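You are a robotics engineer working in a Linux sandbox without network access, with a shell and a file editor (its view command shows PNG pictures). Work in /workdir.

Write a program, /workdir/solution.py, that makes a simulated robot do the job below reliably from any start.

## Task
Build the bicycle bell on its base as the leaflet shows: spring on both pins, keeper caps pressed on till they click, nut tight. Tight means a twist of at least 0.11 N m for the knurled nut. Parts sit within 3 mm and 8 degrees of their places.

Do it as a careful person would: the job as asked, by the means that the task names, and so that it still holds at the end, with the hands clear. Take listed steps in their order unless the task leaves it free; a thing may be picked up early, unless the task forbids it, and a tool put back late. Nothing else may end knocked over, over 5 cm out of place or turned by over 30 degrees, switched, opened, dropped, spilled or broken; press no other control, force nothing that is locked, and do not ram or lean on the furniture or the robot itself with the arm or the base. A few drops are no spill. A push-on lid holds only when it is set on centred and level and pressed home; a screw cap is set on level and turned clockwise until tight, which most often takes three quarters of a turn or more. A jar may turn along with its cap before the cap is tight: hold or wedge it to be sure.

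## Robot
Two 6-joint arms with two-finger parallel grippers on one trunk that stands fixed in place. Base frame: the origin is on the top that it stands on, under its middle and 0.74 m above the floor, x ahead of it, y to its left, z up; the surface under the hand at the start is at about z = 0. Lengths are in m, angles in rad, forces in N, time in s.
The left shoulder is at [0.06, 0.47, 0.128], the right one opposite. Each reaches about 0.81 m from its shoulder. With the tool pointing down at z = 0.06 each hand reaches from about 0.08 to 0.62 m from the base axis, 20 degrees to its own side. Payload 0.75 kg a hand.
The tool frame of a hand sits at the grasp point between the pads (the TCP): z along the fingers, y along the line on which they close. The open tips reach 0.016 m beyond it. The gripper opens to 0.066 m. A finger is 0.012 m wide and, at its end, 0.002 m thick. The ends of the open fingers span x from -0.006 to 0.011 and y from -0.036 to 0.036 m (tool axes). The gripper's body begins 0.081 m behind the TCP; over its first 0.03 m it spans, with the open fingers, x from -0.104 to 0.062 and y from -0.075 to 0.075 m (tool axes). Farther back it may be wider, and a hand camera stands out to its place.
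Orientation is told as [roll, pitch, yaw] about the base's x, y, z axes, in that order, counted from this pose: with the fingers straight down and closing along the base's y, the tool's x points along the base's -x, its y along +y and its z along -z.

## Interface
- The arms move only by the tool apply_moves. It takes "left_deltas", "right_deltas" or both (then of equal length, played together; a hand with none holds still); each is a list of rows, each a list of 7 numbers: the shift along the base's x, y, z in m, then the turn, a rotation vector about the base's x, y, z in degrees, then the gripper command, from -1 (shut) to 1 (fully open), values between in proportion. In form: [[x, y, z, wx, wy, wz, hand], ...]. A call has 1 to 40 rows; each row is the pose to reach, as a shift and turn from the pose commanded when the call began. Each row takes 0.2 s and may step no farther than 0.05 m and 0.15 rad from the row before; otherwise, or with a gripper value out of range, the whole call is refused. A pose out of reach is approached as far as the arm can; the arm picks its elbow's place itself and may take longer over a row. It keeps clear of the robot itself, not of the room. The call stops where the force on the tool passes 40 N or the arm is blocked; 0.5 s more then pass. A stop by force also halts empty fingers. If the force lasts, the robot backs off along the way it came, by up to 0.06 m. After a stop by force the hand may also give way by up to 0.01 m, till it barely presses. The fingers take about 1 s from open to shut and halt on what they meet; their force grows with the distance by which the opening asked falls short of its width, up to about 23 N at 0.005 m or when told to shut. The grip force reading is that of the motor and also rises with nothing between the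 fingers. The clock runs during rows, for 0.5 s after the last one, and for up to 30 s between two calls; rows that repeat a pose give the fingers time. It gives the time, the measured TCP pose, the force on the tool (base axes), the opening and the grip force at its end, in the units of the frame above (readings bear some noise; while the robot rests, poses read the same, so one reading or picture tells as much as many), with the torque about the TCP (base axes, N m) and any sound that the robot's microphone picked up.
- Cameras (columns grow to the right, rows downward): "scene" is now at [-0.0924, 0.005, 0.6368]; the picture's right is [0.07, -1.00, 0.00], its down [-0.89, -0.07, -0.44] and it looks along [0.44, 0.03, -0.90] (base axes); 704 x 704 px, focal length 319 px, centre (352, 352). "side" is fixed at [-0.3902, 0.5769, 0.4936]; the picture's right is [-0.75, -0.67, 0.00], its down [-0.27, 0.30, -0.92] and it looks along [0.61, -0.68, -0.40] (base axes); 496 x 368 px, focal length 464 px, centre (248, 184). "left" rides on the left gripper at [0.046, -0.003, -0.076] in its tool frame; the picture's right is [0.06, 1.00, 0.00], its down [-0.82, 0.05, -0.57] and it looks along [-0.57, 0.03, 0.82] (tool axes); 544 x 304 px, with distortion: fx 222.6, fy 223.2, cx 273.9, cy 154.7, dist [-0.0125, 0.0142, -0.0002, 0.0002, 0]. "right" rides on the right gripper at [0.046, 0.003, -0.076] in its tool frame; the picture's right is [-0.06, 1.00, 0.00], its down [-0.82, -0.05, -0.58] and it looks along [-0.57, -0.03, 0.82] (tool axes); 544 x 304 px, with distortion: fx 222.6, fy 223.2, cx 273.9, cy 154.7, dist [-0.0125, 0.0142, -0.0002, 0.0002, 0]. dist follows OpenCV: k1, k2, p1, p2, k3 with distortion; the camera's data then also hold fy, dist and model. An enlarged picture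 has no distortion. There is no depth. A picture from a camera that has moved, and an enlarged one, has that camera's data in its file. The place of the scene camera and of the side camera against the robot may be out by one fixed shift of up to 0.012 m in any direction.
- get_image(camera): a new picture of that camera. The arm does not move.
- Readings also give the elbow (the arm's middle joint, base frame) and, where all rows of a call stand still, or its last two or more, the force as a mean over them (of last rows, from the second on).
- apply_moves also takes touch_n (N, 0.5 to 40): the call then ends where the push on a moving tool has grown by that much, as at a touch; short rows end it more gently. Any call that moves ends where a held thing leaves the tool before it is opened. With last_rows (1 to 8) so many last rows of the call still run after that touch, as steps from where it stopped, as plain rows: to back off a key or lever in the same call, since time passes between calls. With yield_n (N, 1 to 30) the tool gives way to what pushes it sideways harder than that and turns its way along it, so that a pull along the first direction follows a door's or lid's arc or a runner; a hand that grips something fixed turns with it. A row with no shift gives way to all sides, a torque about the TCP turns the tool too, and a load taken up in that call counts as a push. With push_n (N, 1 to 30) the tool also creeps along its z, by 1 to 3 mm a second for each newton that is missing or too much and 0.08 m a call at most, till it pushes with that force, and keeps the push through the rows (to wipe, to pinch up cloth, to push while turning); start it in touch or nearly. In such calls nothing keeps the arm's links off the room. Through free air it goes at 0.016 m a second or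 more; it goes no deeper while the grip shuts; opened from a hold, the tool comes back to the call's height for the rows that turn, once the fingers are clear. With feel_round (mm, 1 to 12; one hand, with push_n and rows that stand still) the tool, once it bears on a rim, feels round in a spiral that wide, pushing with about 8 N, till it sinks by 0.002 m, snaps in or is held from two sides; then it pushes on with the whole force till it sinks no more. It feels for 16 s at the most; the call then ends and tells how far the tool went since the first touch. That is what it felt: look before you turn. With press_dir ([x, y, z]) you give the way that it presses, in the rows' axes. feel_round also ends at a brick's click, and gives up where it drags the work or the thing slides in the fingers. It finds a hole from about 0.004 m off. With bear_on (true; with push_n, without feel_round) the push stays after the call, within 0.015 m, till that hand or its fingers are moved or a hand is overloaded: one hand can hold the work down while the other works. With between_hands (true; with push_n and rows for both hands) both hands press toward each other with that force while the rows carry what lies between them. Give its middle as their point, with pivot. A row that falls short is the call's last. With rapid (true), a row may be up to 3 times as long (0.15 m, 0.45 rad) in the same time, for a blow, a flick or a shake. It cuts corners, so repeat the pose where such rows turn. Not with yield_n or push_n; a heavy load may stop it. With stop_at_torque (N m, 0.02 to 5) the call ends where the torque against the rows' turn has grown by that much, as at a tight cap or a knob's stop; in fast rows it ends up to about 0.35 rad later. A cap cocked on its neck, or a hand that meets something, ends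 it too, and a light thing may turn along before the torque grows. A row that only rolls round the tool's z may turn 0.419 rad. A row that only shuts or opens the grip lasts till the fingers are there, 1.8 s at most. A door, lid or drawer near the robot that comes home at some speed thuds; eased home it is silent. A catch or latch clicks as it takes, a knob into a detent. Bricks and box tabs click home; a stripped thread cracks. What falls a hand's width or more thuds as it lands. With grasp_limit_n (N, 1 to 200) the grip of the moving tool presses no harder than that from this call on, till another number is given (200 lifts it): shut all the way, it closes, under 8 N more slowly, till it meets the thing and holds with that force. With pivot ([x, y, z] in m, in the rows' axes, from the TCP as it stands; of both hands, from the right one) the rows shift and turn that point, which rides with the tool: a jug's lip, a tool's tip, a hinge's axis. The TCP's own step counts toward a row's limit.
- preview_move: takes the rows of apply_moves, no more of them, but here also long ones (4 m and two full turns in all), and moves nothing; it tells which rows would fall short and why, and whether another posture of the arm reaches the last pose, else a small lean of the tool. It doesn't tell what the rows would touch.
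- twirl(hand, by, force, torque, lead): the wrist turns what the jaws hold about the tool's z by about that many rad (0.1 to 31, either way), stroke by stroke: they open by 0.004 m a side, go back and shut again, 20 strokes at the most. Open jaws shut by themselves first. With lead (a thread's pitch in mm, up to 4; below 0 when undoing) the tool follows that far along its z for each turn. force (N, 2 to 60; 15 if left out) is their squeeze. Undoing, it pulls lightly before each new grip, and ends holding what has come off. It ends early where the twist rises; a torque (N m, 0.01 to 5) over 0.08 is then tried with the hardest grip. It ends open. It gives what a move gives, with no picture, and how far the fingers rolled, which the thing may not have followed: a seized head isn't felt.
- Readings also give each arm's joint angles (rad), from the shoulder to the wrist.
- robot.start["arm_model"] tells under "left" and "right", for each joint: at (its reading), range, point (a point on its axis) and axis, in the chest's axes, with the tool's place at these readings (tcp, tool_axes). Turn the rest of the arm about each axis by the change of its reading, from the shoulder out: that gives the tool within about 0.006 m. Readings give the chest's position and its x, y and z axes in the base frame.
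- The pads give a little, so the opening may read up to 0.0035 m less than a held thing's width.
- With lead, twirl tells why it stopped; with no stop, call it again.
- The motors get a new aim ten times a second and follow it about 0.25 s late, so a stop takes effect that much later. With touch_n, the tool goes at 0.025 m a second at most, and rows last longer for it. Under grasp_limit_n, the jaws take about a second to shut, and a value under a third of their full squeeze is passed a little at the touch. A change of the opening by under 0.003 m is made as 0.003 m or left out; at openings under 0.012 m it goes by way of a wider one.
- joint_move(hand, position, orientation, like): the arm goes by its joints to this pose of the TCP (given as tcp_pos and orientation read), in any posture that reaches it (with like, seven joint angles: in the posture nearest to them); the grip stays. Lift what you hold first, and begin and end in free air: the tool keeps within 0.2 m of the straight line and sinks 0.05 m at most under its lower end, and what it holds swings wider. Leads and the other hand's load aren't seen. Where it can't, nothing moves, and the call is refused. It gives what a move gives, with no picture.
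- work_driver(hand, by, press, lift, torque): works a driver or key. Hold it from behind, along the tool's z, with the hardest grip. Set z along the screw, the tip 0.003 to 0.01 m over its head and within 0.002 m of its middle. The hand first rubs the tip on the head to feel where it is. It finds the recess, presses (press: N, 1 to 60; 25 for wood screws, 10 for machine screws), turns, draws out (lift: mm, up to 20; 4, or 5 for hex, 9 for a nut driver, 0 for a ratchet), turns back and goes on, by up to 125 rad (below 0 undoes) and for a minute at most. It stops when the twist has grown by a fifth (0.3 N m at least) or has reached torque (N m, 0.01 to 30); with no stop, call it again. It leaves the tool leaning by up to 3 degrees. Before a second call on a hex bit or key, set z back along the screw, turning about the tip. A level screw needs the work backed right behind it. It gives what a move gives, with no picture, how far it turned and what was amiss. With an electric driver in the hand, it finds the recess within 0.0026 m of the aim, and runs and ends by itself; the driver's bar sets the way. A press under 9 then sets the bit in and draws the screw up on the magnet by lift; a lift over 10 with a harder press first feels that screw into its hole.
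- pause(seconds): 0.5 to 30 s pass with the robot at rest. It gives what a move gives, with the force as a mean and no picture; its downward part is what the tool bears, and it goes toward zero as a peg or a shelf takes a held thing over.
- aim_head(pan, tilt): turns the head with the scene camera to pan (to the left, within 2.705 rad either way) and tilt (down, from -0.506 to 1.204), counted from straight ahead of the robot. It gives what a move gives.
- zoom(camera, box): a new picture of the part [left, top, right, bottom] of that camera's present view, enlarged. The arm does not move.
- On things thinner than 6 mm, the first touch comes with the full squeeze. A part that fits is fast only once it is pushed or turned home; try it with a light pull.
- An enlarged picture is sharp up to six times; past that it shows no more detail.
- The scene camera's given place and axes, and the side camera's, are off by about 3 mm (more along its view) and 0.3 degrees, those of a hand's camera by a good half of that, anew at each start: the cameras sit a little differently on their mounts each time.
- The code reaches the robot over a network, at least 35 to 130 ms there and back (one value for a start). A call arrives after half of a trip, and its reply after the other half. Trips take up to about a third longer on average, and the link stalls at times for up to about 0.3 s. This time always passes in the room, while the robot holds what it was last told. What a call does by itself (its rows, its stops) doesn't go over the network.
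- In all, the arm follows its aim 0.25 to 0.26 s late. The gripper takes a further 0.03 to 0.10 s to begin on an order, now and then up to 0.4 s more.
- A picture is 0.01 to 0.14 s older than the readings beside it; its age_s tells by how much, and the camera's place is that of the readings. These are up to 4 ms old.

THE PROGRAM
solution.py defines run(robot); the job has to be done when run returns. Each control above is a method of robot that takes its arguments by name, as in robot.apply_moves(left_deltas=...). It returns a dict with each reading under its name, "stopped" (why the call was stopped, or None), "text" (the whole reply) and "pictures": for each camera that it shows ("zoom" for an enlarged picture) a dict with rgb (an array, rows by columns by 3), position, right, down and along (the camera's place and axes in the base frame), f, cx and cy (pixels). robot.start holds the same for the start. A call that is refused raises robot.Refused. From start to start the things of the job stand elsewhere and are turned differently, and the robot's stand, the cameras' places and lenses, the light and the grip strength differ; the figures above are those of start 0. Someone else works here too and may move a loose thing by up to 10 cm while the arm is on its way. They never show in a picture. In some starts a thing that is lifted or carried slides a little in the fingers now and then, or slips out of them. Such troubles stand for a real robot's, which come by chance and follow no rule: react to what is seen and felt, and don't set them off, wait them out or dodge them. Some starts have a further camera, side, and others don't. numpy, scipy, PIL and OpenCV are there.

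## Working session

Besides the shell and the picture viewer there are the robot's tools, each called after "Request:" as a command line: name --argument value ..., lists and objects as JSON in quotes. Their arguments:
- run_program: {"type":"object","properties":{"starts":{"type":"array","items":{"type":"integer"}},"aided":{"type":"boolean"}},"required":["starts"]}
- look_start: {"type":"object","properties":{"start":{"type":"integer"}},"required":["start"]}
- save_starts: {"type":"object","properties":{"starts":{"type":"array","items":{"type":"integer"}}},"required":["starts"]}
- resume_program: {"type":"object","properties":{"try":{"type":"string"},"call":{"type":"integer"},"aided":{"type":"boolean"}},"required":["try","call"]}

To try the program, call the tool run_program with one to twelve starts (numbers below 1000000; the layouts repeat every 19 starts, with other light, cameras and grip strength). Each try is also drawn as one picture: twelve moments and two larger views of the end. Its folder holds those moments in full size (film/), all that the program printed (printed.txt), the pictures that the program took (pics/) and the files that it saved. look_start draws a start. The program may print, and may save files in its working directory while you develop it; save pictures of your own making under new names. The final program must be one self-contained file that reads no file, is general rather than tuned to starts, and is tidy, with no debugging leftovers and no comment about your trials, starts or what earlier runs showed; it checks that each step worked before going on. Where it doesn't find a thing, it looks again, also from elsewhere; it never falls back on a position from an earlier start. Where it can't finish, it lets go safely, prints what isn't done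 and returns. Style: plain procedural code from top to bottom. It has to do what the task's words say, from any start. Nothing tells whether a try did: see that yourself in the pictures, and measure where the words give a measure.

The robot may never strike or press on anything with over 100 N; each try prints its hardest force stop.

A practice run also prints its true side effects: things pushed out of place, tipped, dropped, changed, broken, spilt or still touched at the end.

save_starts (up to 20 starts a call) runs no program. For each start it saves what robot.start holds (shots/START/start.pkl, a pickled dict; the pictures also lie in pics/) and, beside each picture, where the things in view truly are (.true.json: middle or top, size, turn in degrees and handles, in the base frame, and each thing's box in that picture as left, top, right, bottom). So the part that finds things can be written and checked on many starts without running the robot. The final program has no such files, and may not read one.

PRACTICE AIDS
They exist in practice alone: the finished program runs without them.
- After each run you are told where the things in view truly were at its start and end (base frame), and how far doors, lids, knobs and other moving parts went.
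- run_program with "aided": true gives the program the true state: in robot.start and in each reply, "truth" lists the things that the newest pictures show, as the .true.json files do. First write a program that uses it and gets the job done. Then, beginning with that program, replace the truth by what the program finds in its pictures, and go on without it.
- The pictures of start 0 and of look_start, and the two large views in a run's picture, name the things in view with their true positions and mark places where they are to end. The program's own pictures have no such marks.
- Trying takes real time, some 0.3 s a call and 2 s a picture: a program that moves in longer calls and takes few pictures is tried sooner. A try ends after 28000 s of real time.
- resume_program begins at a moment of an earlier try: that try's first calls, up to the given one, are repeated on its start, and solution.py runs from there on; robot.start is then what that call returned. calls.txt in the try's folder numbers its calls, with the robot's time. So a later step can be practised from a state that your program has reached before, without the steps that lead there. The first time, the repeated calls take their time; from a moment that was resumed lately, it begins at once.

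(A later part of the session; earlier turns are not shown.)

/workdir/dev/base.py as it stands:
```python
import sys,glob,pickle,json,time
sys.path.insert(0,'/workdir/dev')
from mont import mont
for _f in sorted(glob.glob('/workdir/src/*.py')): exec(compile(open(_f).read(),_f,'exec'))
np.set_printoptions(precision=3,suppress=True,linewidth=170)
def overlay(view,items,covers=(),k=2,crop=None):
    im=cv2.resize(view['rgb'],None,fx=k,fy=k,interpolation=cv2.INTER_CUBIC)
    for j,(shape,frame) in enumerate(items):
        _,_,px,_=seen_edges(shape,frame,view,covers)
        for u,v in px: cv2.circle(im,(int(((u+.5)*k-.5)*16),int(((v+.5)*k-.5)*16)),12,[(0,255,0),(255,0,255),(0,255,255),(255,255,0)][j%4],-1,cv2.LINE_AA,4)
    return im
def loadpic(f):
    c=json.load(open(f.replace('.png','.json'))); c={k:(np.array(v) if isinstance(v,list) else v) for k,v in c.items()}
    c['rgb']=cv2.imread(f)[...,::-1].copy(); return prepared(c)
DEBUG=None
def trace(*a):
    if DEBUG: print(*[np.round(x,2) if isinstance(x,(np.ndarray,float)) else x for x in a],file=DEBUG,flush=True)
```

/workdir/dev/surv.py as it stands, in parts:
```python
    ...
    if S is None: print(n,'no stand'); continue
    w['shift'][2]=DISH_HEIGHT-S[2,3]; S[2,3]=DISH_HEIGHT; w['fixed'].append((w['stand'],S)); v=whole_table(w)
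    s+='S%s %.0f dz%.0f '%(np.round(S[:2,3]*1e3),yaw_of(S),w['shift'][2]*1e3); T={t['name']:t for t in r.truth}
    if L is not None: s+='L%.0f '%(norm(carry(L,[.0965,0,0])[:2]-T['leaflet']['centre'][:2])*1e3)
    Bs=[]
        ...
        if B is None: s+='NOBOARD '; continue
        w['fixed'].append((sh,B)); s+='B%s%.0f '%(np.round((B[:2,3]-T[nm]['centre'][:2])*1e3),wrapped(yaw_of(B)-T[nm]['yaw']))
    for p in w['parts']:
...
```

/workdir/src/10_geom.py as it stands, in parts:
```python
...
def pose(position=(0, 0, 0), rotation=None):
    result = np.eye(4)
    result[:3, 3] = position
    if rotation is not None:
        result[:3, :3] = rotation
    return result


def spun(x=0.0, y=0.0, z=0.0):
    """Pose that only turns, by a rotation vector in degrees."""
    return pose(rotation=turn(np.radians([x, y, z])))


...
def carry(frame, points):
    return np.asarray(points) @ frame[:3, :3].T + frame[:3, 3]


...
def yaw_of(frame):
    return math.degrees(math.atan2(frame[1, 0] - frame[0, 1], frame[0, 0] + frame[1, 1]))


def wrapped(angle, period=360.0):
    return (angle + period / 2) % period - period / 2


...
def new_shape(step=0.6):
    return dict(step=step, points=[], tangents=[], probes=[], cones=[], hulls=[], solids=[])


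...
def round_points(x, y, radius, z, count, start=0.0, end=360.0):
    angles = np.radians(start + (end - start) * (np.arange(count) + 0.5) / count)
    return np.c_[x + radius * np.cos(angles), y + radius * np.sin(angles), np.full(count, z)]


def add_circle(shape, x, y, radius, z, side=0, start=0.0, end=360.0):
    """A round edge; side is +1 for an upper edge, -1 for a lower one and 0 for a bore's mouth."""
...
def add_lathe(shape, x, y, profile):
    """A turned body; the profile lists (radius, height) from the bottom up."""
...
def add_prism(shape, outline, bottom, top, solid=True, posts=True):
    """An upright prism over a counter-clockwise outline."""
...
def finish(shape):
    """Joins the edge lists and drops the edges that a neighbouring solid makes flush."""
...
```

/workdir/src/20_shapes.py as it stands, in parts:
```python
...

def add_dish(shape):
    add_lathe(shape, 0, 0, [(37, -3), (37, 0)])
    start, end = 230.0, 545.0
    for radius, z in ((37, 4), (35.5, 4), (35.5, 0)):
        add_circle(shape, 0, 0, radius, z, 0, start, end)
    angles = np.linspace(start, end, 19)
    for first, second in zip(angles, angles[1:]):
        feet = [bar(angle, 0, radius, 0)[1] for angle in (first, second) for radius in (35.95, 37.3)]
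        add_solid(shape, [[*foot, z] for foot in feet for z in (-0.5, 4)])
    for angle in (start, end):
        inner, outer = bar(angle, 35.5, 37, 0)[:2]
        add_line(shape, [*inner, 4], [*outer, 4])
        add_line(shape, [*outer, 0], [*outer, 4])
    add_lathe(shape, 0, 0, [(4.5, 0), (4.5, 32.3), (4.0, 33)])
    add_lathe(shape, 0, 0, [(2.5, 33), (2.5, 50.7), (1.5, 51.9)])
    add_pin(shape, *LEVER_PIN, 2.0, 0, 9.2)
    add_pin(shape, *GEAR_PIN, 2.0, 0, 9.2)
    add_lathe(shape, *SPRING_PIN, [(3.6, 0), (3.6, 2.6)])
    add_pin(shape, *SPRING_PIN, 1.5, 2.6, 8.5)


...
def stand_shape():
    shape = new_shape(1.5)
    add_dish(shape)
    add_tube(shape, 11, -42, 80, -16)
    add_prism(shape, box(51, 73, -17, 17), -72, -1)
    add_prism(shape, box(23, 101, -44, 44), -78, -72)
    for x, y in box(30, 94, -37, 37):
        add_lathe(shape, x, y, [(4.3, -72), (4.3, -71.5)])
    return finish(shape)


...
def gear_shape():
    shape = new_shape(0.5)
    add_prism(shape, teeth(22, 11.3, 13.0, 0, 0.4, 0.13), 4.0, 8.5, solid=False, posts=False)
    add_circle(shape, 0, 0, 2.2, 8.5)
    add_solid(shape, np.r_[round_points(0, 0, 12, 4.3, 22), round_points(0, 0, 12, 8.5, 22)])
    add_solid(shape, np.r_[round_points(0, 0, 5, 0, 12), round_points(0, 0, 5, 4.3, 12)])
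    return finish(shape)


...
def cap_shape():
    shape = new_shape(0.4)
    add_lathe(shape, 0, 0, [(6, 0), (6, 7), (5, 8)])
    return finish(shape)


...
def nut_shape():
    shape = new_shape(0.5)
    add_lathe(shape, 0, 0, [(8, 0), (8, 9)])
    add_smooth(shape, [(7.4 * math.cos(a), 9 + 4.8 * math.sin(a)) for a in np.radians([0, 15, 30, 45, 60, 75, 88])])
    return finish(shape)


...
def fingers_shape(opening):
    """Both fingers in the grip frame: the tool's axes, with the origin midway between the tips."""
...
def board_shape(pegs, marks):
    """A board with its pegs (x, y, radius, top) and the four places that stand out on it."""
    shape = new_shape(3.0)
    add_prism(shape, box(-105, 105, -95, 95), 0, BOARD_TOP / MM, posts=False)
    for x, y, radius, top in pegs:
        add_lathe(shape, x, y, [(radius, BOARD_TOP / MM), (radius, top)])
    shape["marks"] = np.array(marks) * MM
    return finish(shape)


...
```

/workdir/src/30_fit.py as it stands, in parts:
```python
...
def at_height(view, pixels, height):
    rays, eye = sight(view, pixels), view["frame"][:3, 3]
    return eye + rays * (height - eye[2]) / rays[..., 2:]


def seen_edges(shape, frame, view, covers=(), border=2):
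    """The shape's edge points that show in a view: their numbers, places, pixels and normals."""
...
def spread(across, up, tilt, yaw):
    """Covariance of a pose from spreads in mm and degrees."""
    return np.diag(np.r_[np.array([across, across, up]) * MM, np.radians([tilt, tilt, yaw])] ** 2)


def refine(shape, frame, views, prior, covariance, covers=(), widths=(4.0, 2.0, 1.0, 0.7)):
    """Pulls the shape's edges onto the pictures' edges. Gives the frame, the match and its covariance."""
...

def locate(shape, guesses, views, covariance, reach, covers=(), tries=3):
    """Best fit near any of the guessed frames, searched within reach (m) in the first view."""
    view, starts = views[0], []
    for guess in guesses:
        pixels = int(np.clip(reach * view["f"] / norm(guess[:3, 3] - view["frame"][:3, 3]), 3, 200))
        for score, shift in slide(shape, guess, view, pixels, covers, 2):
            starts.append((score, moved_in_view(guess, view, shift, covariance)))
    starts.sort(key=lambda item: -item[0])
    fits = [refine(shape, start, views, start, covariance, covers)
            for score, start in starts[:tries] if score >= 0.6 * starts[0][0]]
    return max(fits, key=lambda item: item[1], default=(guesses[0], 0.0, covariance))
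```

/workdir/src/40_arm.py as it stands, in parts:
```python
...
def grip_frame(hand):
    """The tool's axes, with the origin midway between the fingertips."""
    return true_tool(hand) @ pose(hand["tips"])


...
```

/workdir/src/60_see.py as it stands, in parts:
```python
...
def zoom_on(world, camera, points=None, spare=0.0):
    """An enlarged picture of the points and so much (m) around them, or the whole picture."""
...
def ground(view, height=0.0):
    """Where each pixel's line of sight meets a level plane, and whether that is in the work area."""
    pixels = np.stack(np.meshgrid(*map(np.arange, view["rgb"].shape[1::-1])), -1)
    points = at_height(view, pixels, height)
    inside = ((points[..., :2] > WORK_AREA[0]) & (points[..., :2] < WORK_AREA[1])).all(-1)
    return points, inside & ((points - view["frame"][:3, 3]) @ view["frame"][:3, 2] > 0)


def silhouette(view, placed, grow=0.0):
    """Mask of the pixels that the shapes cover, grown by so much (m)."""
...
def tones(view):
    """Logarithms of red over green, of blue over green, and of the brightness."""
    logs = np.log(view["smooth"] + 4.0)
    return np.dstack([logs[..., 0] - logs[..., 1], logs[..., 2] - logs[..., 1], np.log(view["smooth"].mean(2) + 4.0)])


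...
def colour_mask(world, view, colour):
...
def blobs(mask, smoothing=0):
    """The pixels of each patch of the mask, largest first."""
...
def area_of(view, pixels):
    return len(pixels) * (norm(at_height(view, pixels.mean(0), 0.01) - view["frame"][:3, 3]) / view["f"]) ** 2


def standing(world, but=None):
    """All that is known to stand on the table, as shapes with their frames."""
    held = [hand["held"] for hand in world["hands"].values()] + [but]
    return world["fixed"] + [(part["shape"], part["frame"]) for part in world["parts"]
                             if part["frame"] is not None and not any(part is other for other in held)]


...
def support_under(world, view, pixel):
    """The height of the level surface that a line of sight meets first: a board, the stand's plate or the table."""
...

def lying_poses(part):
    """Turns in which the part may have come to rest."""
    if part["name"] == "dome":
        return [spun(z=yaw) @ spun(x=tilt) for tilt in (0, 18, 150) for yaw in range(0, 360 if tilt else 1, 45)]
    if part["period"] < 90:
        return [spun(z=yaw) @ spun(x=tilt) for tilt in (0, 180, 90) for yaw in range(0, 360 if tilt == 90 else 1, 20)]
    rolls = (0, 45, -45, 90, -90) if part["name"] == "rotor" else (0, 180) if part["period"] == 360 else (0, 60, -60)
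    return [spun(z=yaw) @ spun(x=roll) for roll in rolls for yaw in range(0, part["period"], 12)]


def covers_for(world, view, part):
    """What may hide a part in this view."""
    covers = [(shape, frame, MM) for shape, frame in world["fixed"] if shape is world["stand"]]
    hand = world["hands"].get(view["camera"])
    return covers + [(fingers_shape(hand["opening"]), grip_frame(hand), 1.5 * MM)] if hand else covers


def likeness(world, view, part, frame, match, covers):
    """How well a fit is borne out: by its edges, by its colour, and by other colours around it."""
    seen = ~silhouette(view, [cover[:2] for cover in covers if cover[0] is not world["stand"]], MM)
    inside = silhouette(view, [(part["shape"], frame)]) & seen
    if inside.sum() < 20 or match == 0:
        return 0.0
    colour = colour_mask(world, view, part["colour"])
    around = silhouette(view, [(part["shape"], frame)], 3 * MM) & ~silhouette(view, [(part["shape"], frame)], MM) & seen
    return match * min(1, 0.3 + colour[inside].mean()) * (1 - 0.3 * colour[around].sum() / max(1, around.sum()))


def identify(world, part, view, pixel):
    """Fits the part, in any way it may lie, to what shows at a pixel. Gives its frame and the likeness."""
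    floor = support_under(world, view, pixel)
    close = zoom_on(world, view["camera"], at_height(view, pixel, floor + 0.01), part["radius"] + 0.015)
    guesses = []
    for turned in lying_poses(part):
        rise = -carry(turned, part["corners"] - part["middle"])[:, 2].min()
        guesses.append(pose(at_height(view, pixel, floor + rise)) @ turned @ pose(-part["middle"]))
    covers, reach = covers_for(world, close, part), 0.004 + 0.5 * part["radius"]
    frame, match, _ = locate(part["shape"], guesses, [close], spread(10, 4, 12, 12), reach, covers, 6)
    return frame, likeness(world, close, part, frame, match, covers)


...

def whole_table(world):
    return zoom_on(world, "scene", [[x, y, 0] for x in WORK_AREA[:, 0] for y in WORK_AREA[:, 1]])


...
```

View /workdir/pics/a.png

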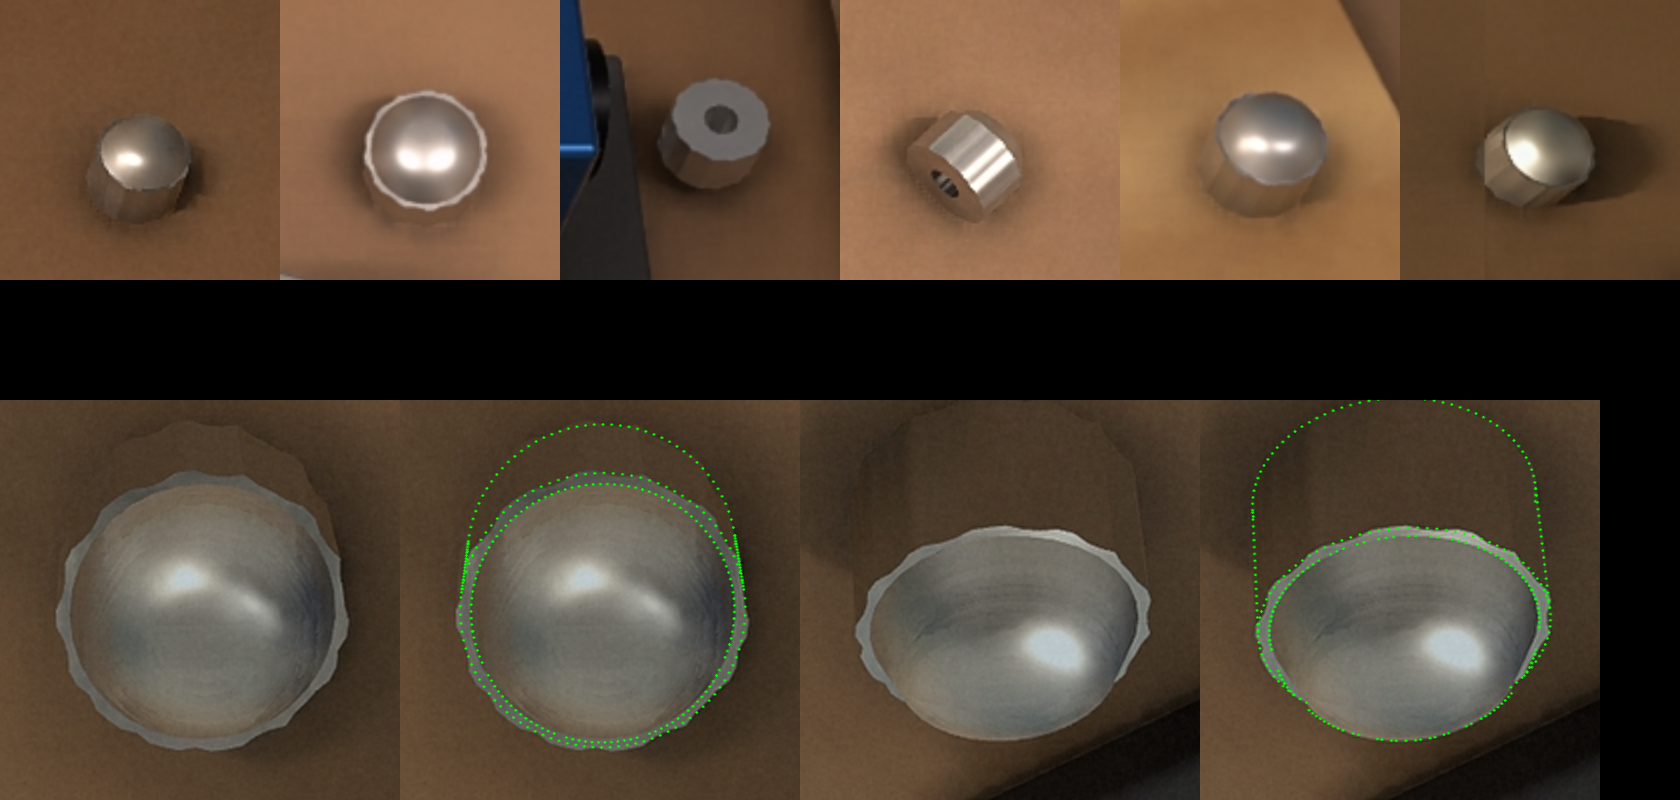

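```bash
cd /workdir; python - <<'E'
s=open('src/20_shapes.py').read()
s=s.replace('''def add_dish(shape):
    add_lathe(shape, 0, 0, [(37, -3), (37, 0)])
''','''def with_underside(shape, radii):
    """Finishes a round part and keeps the edges of its underside apart, for they tell which way up it lies."""
    marks = new_shape(0.4)
    for radius in radii:
        add_circle(marks, 0, 0, radius, 0)
        add_circle(shape, 0, 0, radius, 0)
    return dict(finish(shape), underside=dict(finish(marks), solids=shape["solids"]))


def add_dish(shape):
    add_lathe(shape, 0, 0, [(37, -3), (37, 0)])
''').replace('''    add_prism(shape, box(23, 101, -44, 44), -78, -72)
''','''    add_prism(shape, box(23, 101, -44, 44), -78, -72)
    shape["solids"][-1]["flat"] = True
''').replace('''BOARD_TOP / MM, posts=False)
''','''BOARD_TOP / MM, posts=False)
    shape["solids"][-1]["flat"] = True
''').replace('''round_points(0, 0, 5, 4.3, 12)])
    return finish(shape)''','''round_points(0, 0, 5, 4.3, 12)])
    add_circle(shape, 0, 0, 2.2, 0)
    return finish(shape)''').replace('''[(6, 0), (6, 7), (5, 8)])
    return finish(shape)''','''[(6, 0), (6, 7), (5, 8)])
    return with_underside(shape, [2.2])''').replace('''75, 88])])
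    return finish(shape)''','''75, 88])])
    return with_underside(shape, [2.6])''')
s=s.replace('''def with_underside(shape, radii):
    """Finishes a round part and keeps the edges of its underside apart, for they tell which way up it lies."""
    marks = new_shape(0.4)
    for radius in radii:
        add_circle(marks, 0, 0, radius, 0)
        add_circle(shape, 0, 0, radius, 0)
    return dict(finish(shape), underside=dict(finish(marks), solids=shape["solids"]))
''','''def with_bore(shape, radius):
    """Finishes a part with a blind bore in its underside, which tells which way up it lies."""
    bore = new_shape(0.4)
    add_circle(bore, 0, 0, radius, 0)
    add_circle(shape, 0, 0, radius, 0)
    return dict(finish(shape), bore=dict(finish(bore), solids=shape["solids"]))
''').replace('with_underside(shape, [2.2])','with_bore(shape, 2.2)').replace('with_underside(shape, [2.6])','with_bore(shape, 2.6)')
open('src/20_shapes.py','w').write(s)

s=open('src/30_fit.py').read()
s=s.replace('''def locate(shape, guesses, views, covariance, reach, covers=(), tries=3):
    """Best fit near any of the guessed frames, searched within reach (m) in the first view."""
''','''def fits_near(shape, guesses, views, covariance, reach, covers=(), tries=3):
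    """The likeliest fits near the guessed frames, searched within reach (m) in the first view."""
''').replace('''    fits = [refine(shape, start, views, start, covariance, covers)
            for score, start in starts[:tries] if score >= 0.6 * starts[0][0]]
    return max(fits, key=lambda item: item[1], default=(guesses[0], 0.0, covariance))
''','''    return [refine(shape, start, views, start, covariance, covers)
            for score, start in starts[:tries] if score >= 0.6 * starts[0][0]] or [(guesses[0], 0.0, covariance)]


def locate(*arguments):
    """The best of those fits: its frame, its match and its covariance."""
    return max(fits_near(*arguments), key=lambda item: item[1])
''')
open('src/30_fit.py','w').write(s)

s=open('src/60_see.py').read()
old=s[s.index('def lying_poses'):s.index('def whole_table')]
new='''def lying_poses(part):
    """The turns in which a part may have come to rest, in one list for each side that it may lie on."""
    if part["name"] == "dome":
        return [[np.eye(4)] + [spun(z=yaw) @ spun(x=18) for yaw in range(0, 360, 45)]]
    if part["period"] < 90:
        return [[np.eye(4)], [spun(y=180)], [spun(z=yaw) @ spun(y=90) for yaw in range(0, 360, 20)]]
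    rolls = (0, 45, -45, 90, -90) if part["name"] == "rotor" else (0, 180) if part["period"] == 360 else (0, 60, -60)
    return [[spun(z=yaw) @ spun(x=roll) for yaw in range(0, part["period"], 12)] for roll in rolls]


def finger_cover(hand):
    return fingers_shape(hand["opening"]), grip_frame(hand), 1.0 * MM


def covers_for(world, view):
    """What may hide a loose part in this view: the stand, and the fingers before a hand's camera."""
    hand = world["hands"].get(view["camera"])
    return [(world["stand"], world["bell"], MM)] + ([finger_cover(hand)] if hand else [])


def likeness(world, view, part, fit, covers):
    """How well a fit is borne out: by its edges, by its colour, and by other colours around it."""
    frame, match, _ = fit
    placed = [(part["shape"], frame)]
    seen = ~silhouette(view, [cover[:2] for cover in covers[1:]], MM)
    inside = silhouette(view, placed) & seen
    if inside.sum() < 20 or match == 0:
        return 0.0
    bore = part["shape"].get("bore")
    if bore and len(seen_edges(bore, frame, view, covers)[0]) > 20:
        match *= min(1.2, 0.4 + refine(bore, frame, [view], frame, spread(0.3, 0.3, 0.1, 0.1), covers, (1.5, 1.0))[1])
    colour = colour_mask(world, view, part["colour"])
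    around = silhouette(view, placed, 3 * MM) & ~silhouette(view, placed, MM) & seen
    return match * min(1, 0.5 + colour[inside].mean()) * (1 - 0.3 * colour[around].sum() / max(1, around.sum()))


def identify(world, part, view, pixel):
    """Fits the part, in any way it may lie, to what shows at a pixel. Gives its frame and the likeness."""
    floor = support_under(world, view, pixel)
    close = zoom_on(world, view["camera"], at_height(view, pixel, floor + 0.01), part["radius"] + 0.015)
    covers, reach, fits = covers_for(world, close), 0.004 + 0.5 * part["radius"], []
    depth = 12 if view["camera"] in world["hands"] else 4
    for turns in lying_poses(part):
        rises = [-carry(turned, part["corners"] - part["middle"])[:, 2].min() for turned in turns]
        guesses = [pose(at_height(view, pixel, floor + rise)) @ turned @ pose(-part["middle"]) for turned, rise in zip(turns, rises)]
        fits += fits_near(part["shape"], guesses, [close], spread(15, depth, 10, 12), reach, covers, 2)
    return max(((fit[0], likeness(world, close, part, fit, covers)) for fit in fits), key=lambda item: item[1])


def seek_in(world, part, view):
    """The best fit of a part among the patches of its colour that nothing known accounts for."""
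    mask = colour_mask(world, view, part["colour"]) & ground(view, 0.01)[1]
    light, loose = tones(view)[..., 2], view["camera"] in world["hands"]
    for shape, frame in standing(world, part) + [cover[:2] for cover in covers_for(world, view)[1:]]:
        for solid in shape["solids"]:
            region = silhouette(view, [(dict(solids=[solid]), frame)], (3 if part["colour"] == "grey" else 1) * MM)
            if not solid.get("flat"):
                mask &= ~region
            elif part["colour"] == "grey" and shape is world["stand"] and region.any():
                mask &= ~region | (light > np.median(light[region]) + 0.35) & ~colour_mask(world, view, "table")
    best = None, 0.0
    patches = blobs(cv2.morphologyEx(mask.astype(np.uint8), cv2.MORPH_CLOSE, np.ones((3, 3), np.uint8)), 2)
    for pixels in [pixels for pixels in patches if 0.15 < area_of(view, pixels) / part["radius"] ** 2 < 5][:5]:
        fit = identify(world, part, view, pixels.mean(0))
        trace('  seek', part['name'], view['camera'], at_height(view, pixels.mean(0), .01) * 1e3, area_of(view, pixels) / part["radius"] ** 2, fit[1])
        best = max(best, fit, key=lambda item: item[1])
    return best


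'''
new=new.replace(''' & ~colour_mask(world, view, "table")''','').replace('''light, loose = tones(view)[..., 2], view["camera"] in world["hands"]''','light = tones(view)[..., 2]')
s=s.replace(old,new)
open('src/60_see.py','w').write(s)
s=open('dev/surv.py').read().replace("w['fixed'].append((w['stand'],S));","w['fixed'].append((w['stand'],S)); w['bell']=S;").replace("s+='S%s %.0f dz%.0f '%(np.round(S[:2,3]*1e3),yaw_of(S),w['shift'][2]*1e3); ","").replace("if L is not None: s+=","if 0: s+=").replace("; s+='B%s%.0f '%(np.round((B[:2,3]-T[nm]['centre'][:2])*1e3),wrapped(yaw_of(B)-T[nm]['yaw']))","")
open('dev/surv.py','w').write(s)
E
(OMP_NUM_THREADS=1 python dev/surv.py a "range(0,10)" > /tmp/a.txt 2>&1 & OMP_NUM_THREADS=1 python dev/surv.py b "range(10,19)" > /tmp/b.txt 2>&1; wait); cat /tmp/a.txt /tmp/b.txt | sed 's/  */ /g'; grep -h "stand\|board" /tmp/dbg[ab].txt | sort | uniq -c | awk '{printf "%s %s %s; ",$2,$3,$4}'
```

```text
0 | rotor 0.65 [ 4. -7. -0.] 0/0 | dome 0.58 [ 6. -8. -2.] 1/0 | nut 0.49 [ 4. -10. -1.] 2/0 8s 25p
1 | rotor 0.45 [ 3. 2. -2.] 46/46 | dome none | nut 0.53 [ 2. 0. -2.] 3/0 6s 16p
2 | rotor 0.61 [ 0. -4. -1.] 10/10 | dome 0.56 [-0. -4. 2.] 2/0 | nut 0.51 [-2. -4. 4.] 4/0 6s 18p
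3 | rotor 0.64 [1. 3. 1.] 0/0 | dome 0.63 [ 3. 3. -1.] 11/11 | nut 0.69 [ 4. 3. -5.] 16/0 6s 18p
4 | rotor 0.62 [ 5. -1. -0.] 0/0 | dome 0.49 [ 3. -1. 3.] 11/10 | nut 0.99 [3. 0. 4.] 179/180 7s 21p
5 | rotor 0.61 [-1. -1. -1.] 7/7 | dome 0.63 [-1. -1. -1.] 1/0 | nut 0.56 [-0. -1. -2.] 1/0 7s 21p
6 | rotor 0.62 [ 5. 7. -4.] 0/0 | dome 0.59 [ 3. 7. -2.] 1/0 | nut 0.57 [1. 6. 3.] 3/0 7s 20p
7 | rotor 0.60 [-4. -4. -1.] 0/0 | dome 0.52 [-5. -4. -0.] 1/0 | nut 0.45 [-6. -4. 0.] 8/0 6s 19p
8 | rotor 0.66 [ 2. -0. 0.] 0/0 | dome 0.48 [ 3. -0. 2.] 2/0 | nut 0.78 [ 5. 1. -6.] 16/0 5s 17p
9 | rotor 0.68 [ 0. 1. -3.] 90/90 | dome 0.49 [-1. 1. -2.] 1/0 | nut 0.48 [-1. 2. -1.] 2/0 5s 16p
10 | rotor 0.59 [1. 4. 1.] 0/0 | dome 0.58 [1. 5. 1.] 1/0 | nut 0.51 [-0. 5. 3.] 2/0 6s 18p
11 | rotor none | dome 0.65 [ 1. 5. -0.] 2/0 | nut 0.54 [0. 6. 2.] 3/0 4s 18p
12 | rotor 0.65 [-1. 6. -0.] 1/0 | dome 0.56 [-1. 6. -3.] 15/15 | nut 0.50 [-1. 7. 0.] 90/90 7s 24p
13 | rotor 0.65 [-3. -1. 0.] 1/0 | dome 0.57 [-2. -1. -3.] 0/0 | nut 0.49 [-6. -1. 3.] 1/0 6s 21p
14 | rotor 0.60 [-1. -0. -0.] 0/0 | dome 0.49 [-2. -0. 0.] 4/5 | nut 0.45 [-2. 1. 0.] 3/0 5s 17p
15 | rotor 0.62 [ 1. -4. -2.] 1/0 | dome 0.53 [ 3. -4. -1.] 2/0 | nut 0.49 [-1. -3. 3.] 3/0 6s 18p
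16 | rotor 0.58 [ 4. -1. 0.] 1/0 | dome 0.58 [ 5. -2. -2.] 1/0 | nut 0.47 [ 7. -3. -4.] 4/0 8s 25p
17 | rotor 0.60 [-1. 4. 1.] 0/0 | dome 0.55 [-2. 3. -3.] 0/0 | nut 0.18 [198. 369. -7.] 16/0 6s 20p
18 | rotor 0.61 [-3. -1. -1.] 0/0 | dome 0.52 [-2. -1. -3.] 0/0 | nut 0.51 [-2. -1. -3.] 2/0 7s 22p
board 2.23 0.03; board 2.27 0.04; board 2.28 0.04; board 2.29 0.09; board 2.31 0.08; board 2.35 0.29; board 2.37 0.06; board 2.39 0.03; board 2.39 0.44; board 2.4 0.28; board 2.41 0.06; board 2.41 0.29; board 2.41 0.31; board 2.42 0.43; board 2.43 0.51; board 2.45 0.29; board 2.46 0.07; board 2.46 0.38; board 2.48 0.42; board 2.51 0.42; board 2.52 0.39; board 2.54 0.28; board 2.55 0.3; board 2.57 0.05; board 2.57 0.29; board 2.59 0.38; board 2.61 0.3; board 2.65 0.06; board 2.68 0.04; board 2.69 0.08; board 2.7 0.33; board 2.71 0.21; board 2.8 0.07; board 2.82 0.05; board 2.84 0.06; board 2.86 0.04; board 2.86 0.05; board 2.86 0.06; board 2.86 0.11; board 2.87 0.03; board 2.87 0.04; board 2.87 0.05; board 2.87 0.06; board 2.88 0.04; board 2.88 0.05; board 2.88 0.09; board 2.89 0.04; board 2.89 0.05; board 2.89 0.06; board 2.9 0.04; board 2.9 0.11; board 2.92 0.05; board 2.92 0.08; board 2.99 0.12; board 3.33 0.11; board 3.35 0.07; board 3.35 0.08; board 3.35 0.1; board 3.35 0.11; board 3.36 0.08; board 3.36 0.11; board 3.37 0.07; board 3.37 0.1; board 3.37 0.11; board 3.37 0.13; board 3.37 0.15; board 3.38 0.09; board 3.38 0.1; board 3.38 0.11; board 3.41 0.1; board 3.59 0.43; board 3.75 0.47; board 3.76 0.48; board 3.79 0.44; board 3.83 0.44; board 3.83 0.48; board 3.84 0.44; board 3.84 0.46; board 3.85 0.48; board 3.86 0.46; board 3.87 0.46; board 3.87 0.48; board 3.88 0.48; board 3.88 0.49; board 3.89 0.52; board 3.9 0.58; board 3.91 0.43; board 3.92 0.44; board 3.98 0.57; board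 3.99 0.47; board 3.99 0.51; board 3.99 0.52; board 4.0 0.49; board 4.0 0.5; board 4.0 0.52; board 4.0 0.53; board 4.0 0.54; board 4.0 0.58; board 4.0 0.59; board 4.0 0.6; board 4.0 0.69; stand 0.43 ; stand 0.45 ; stand 0.46 ; stand 0.47 ; stand 0.48 ; stand 0.5 ; stand 0.52 ; 
```

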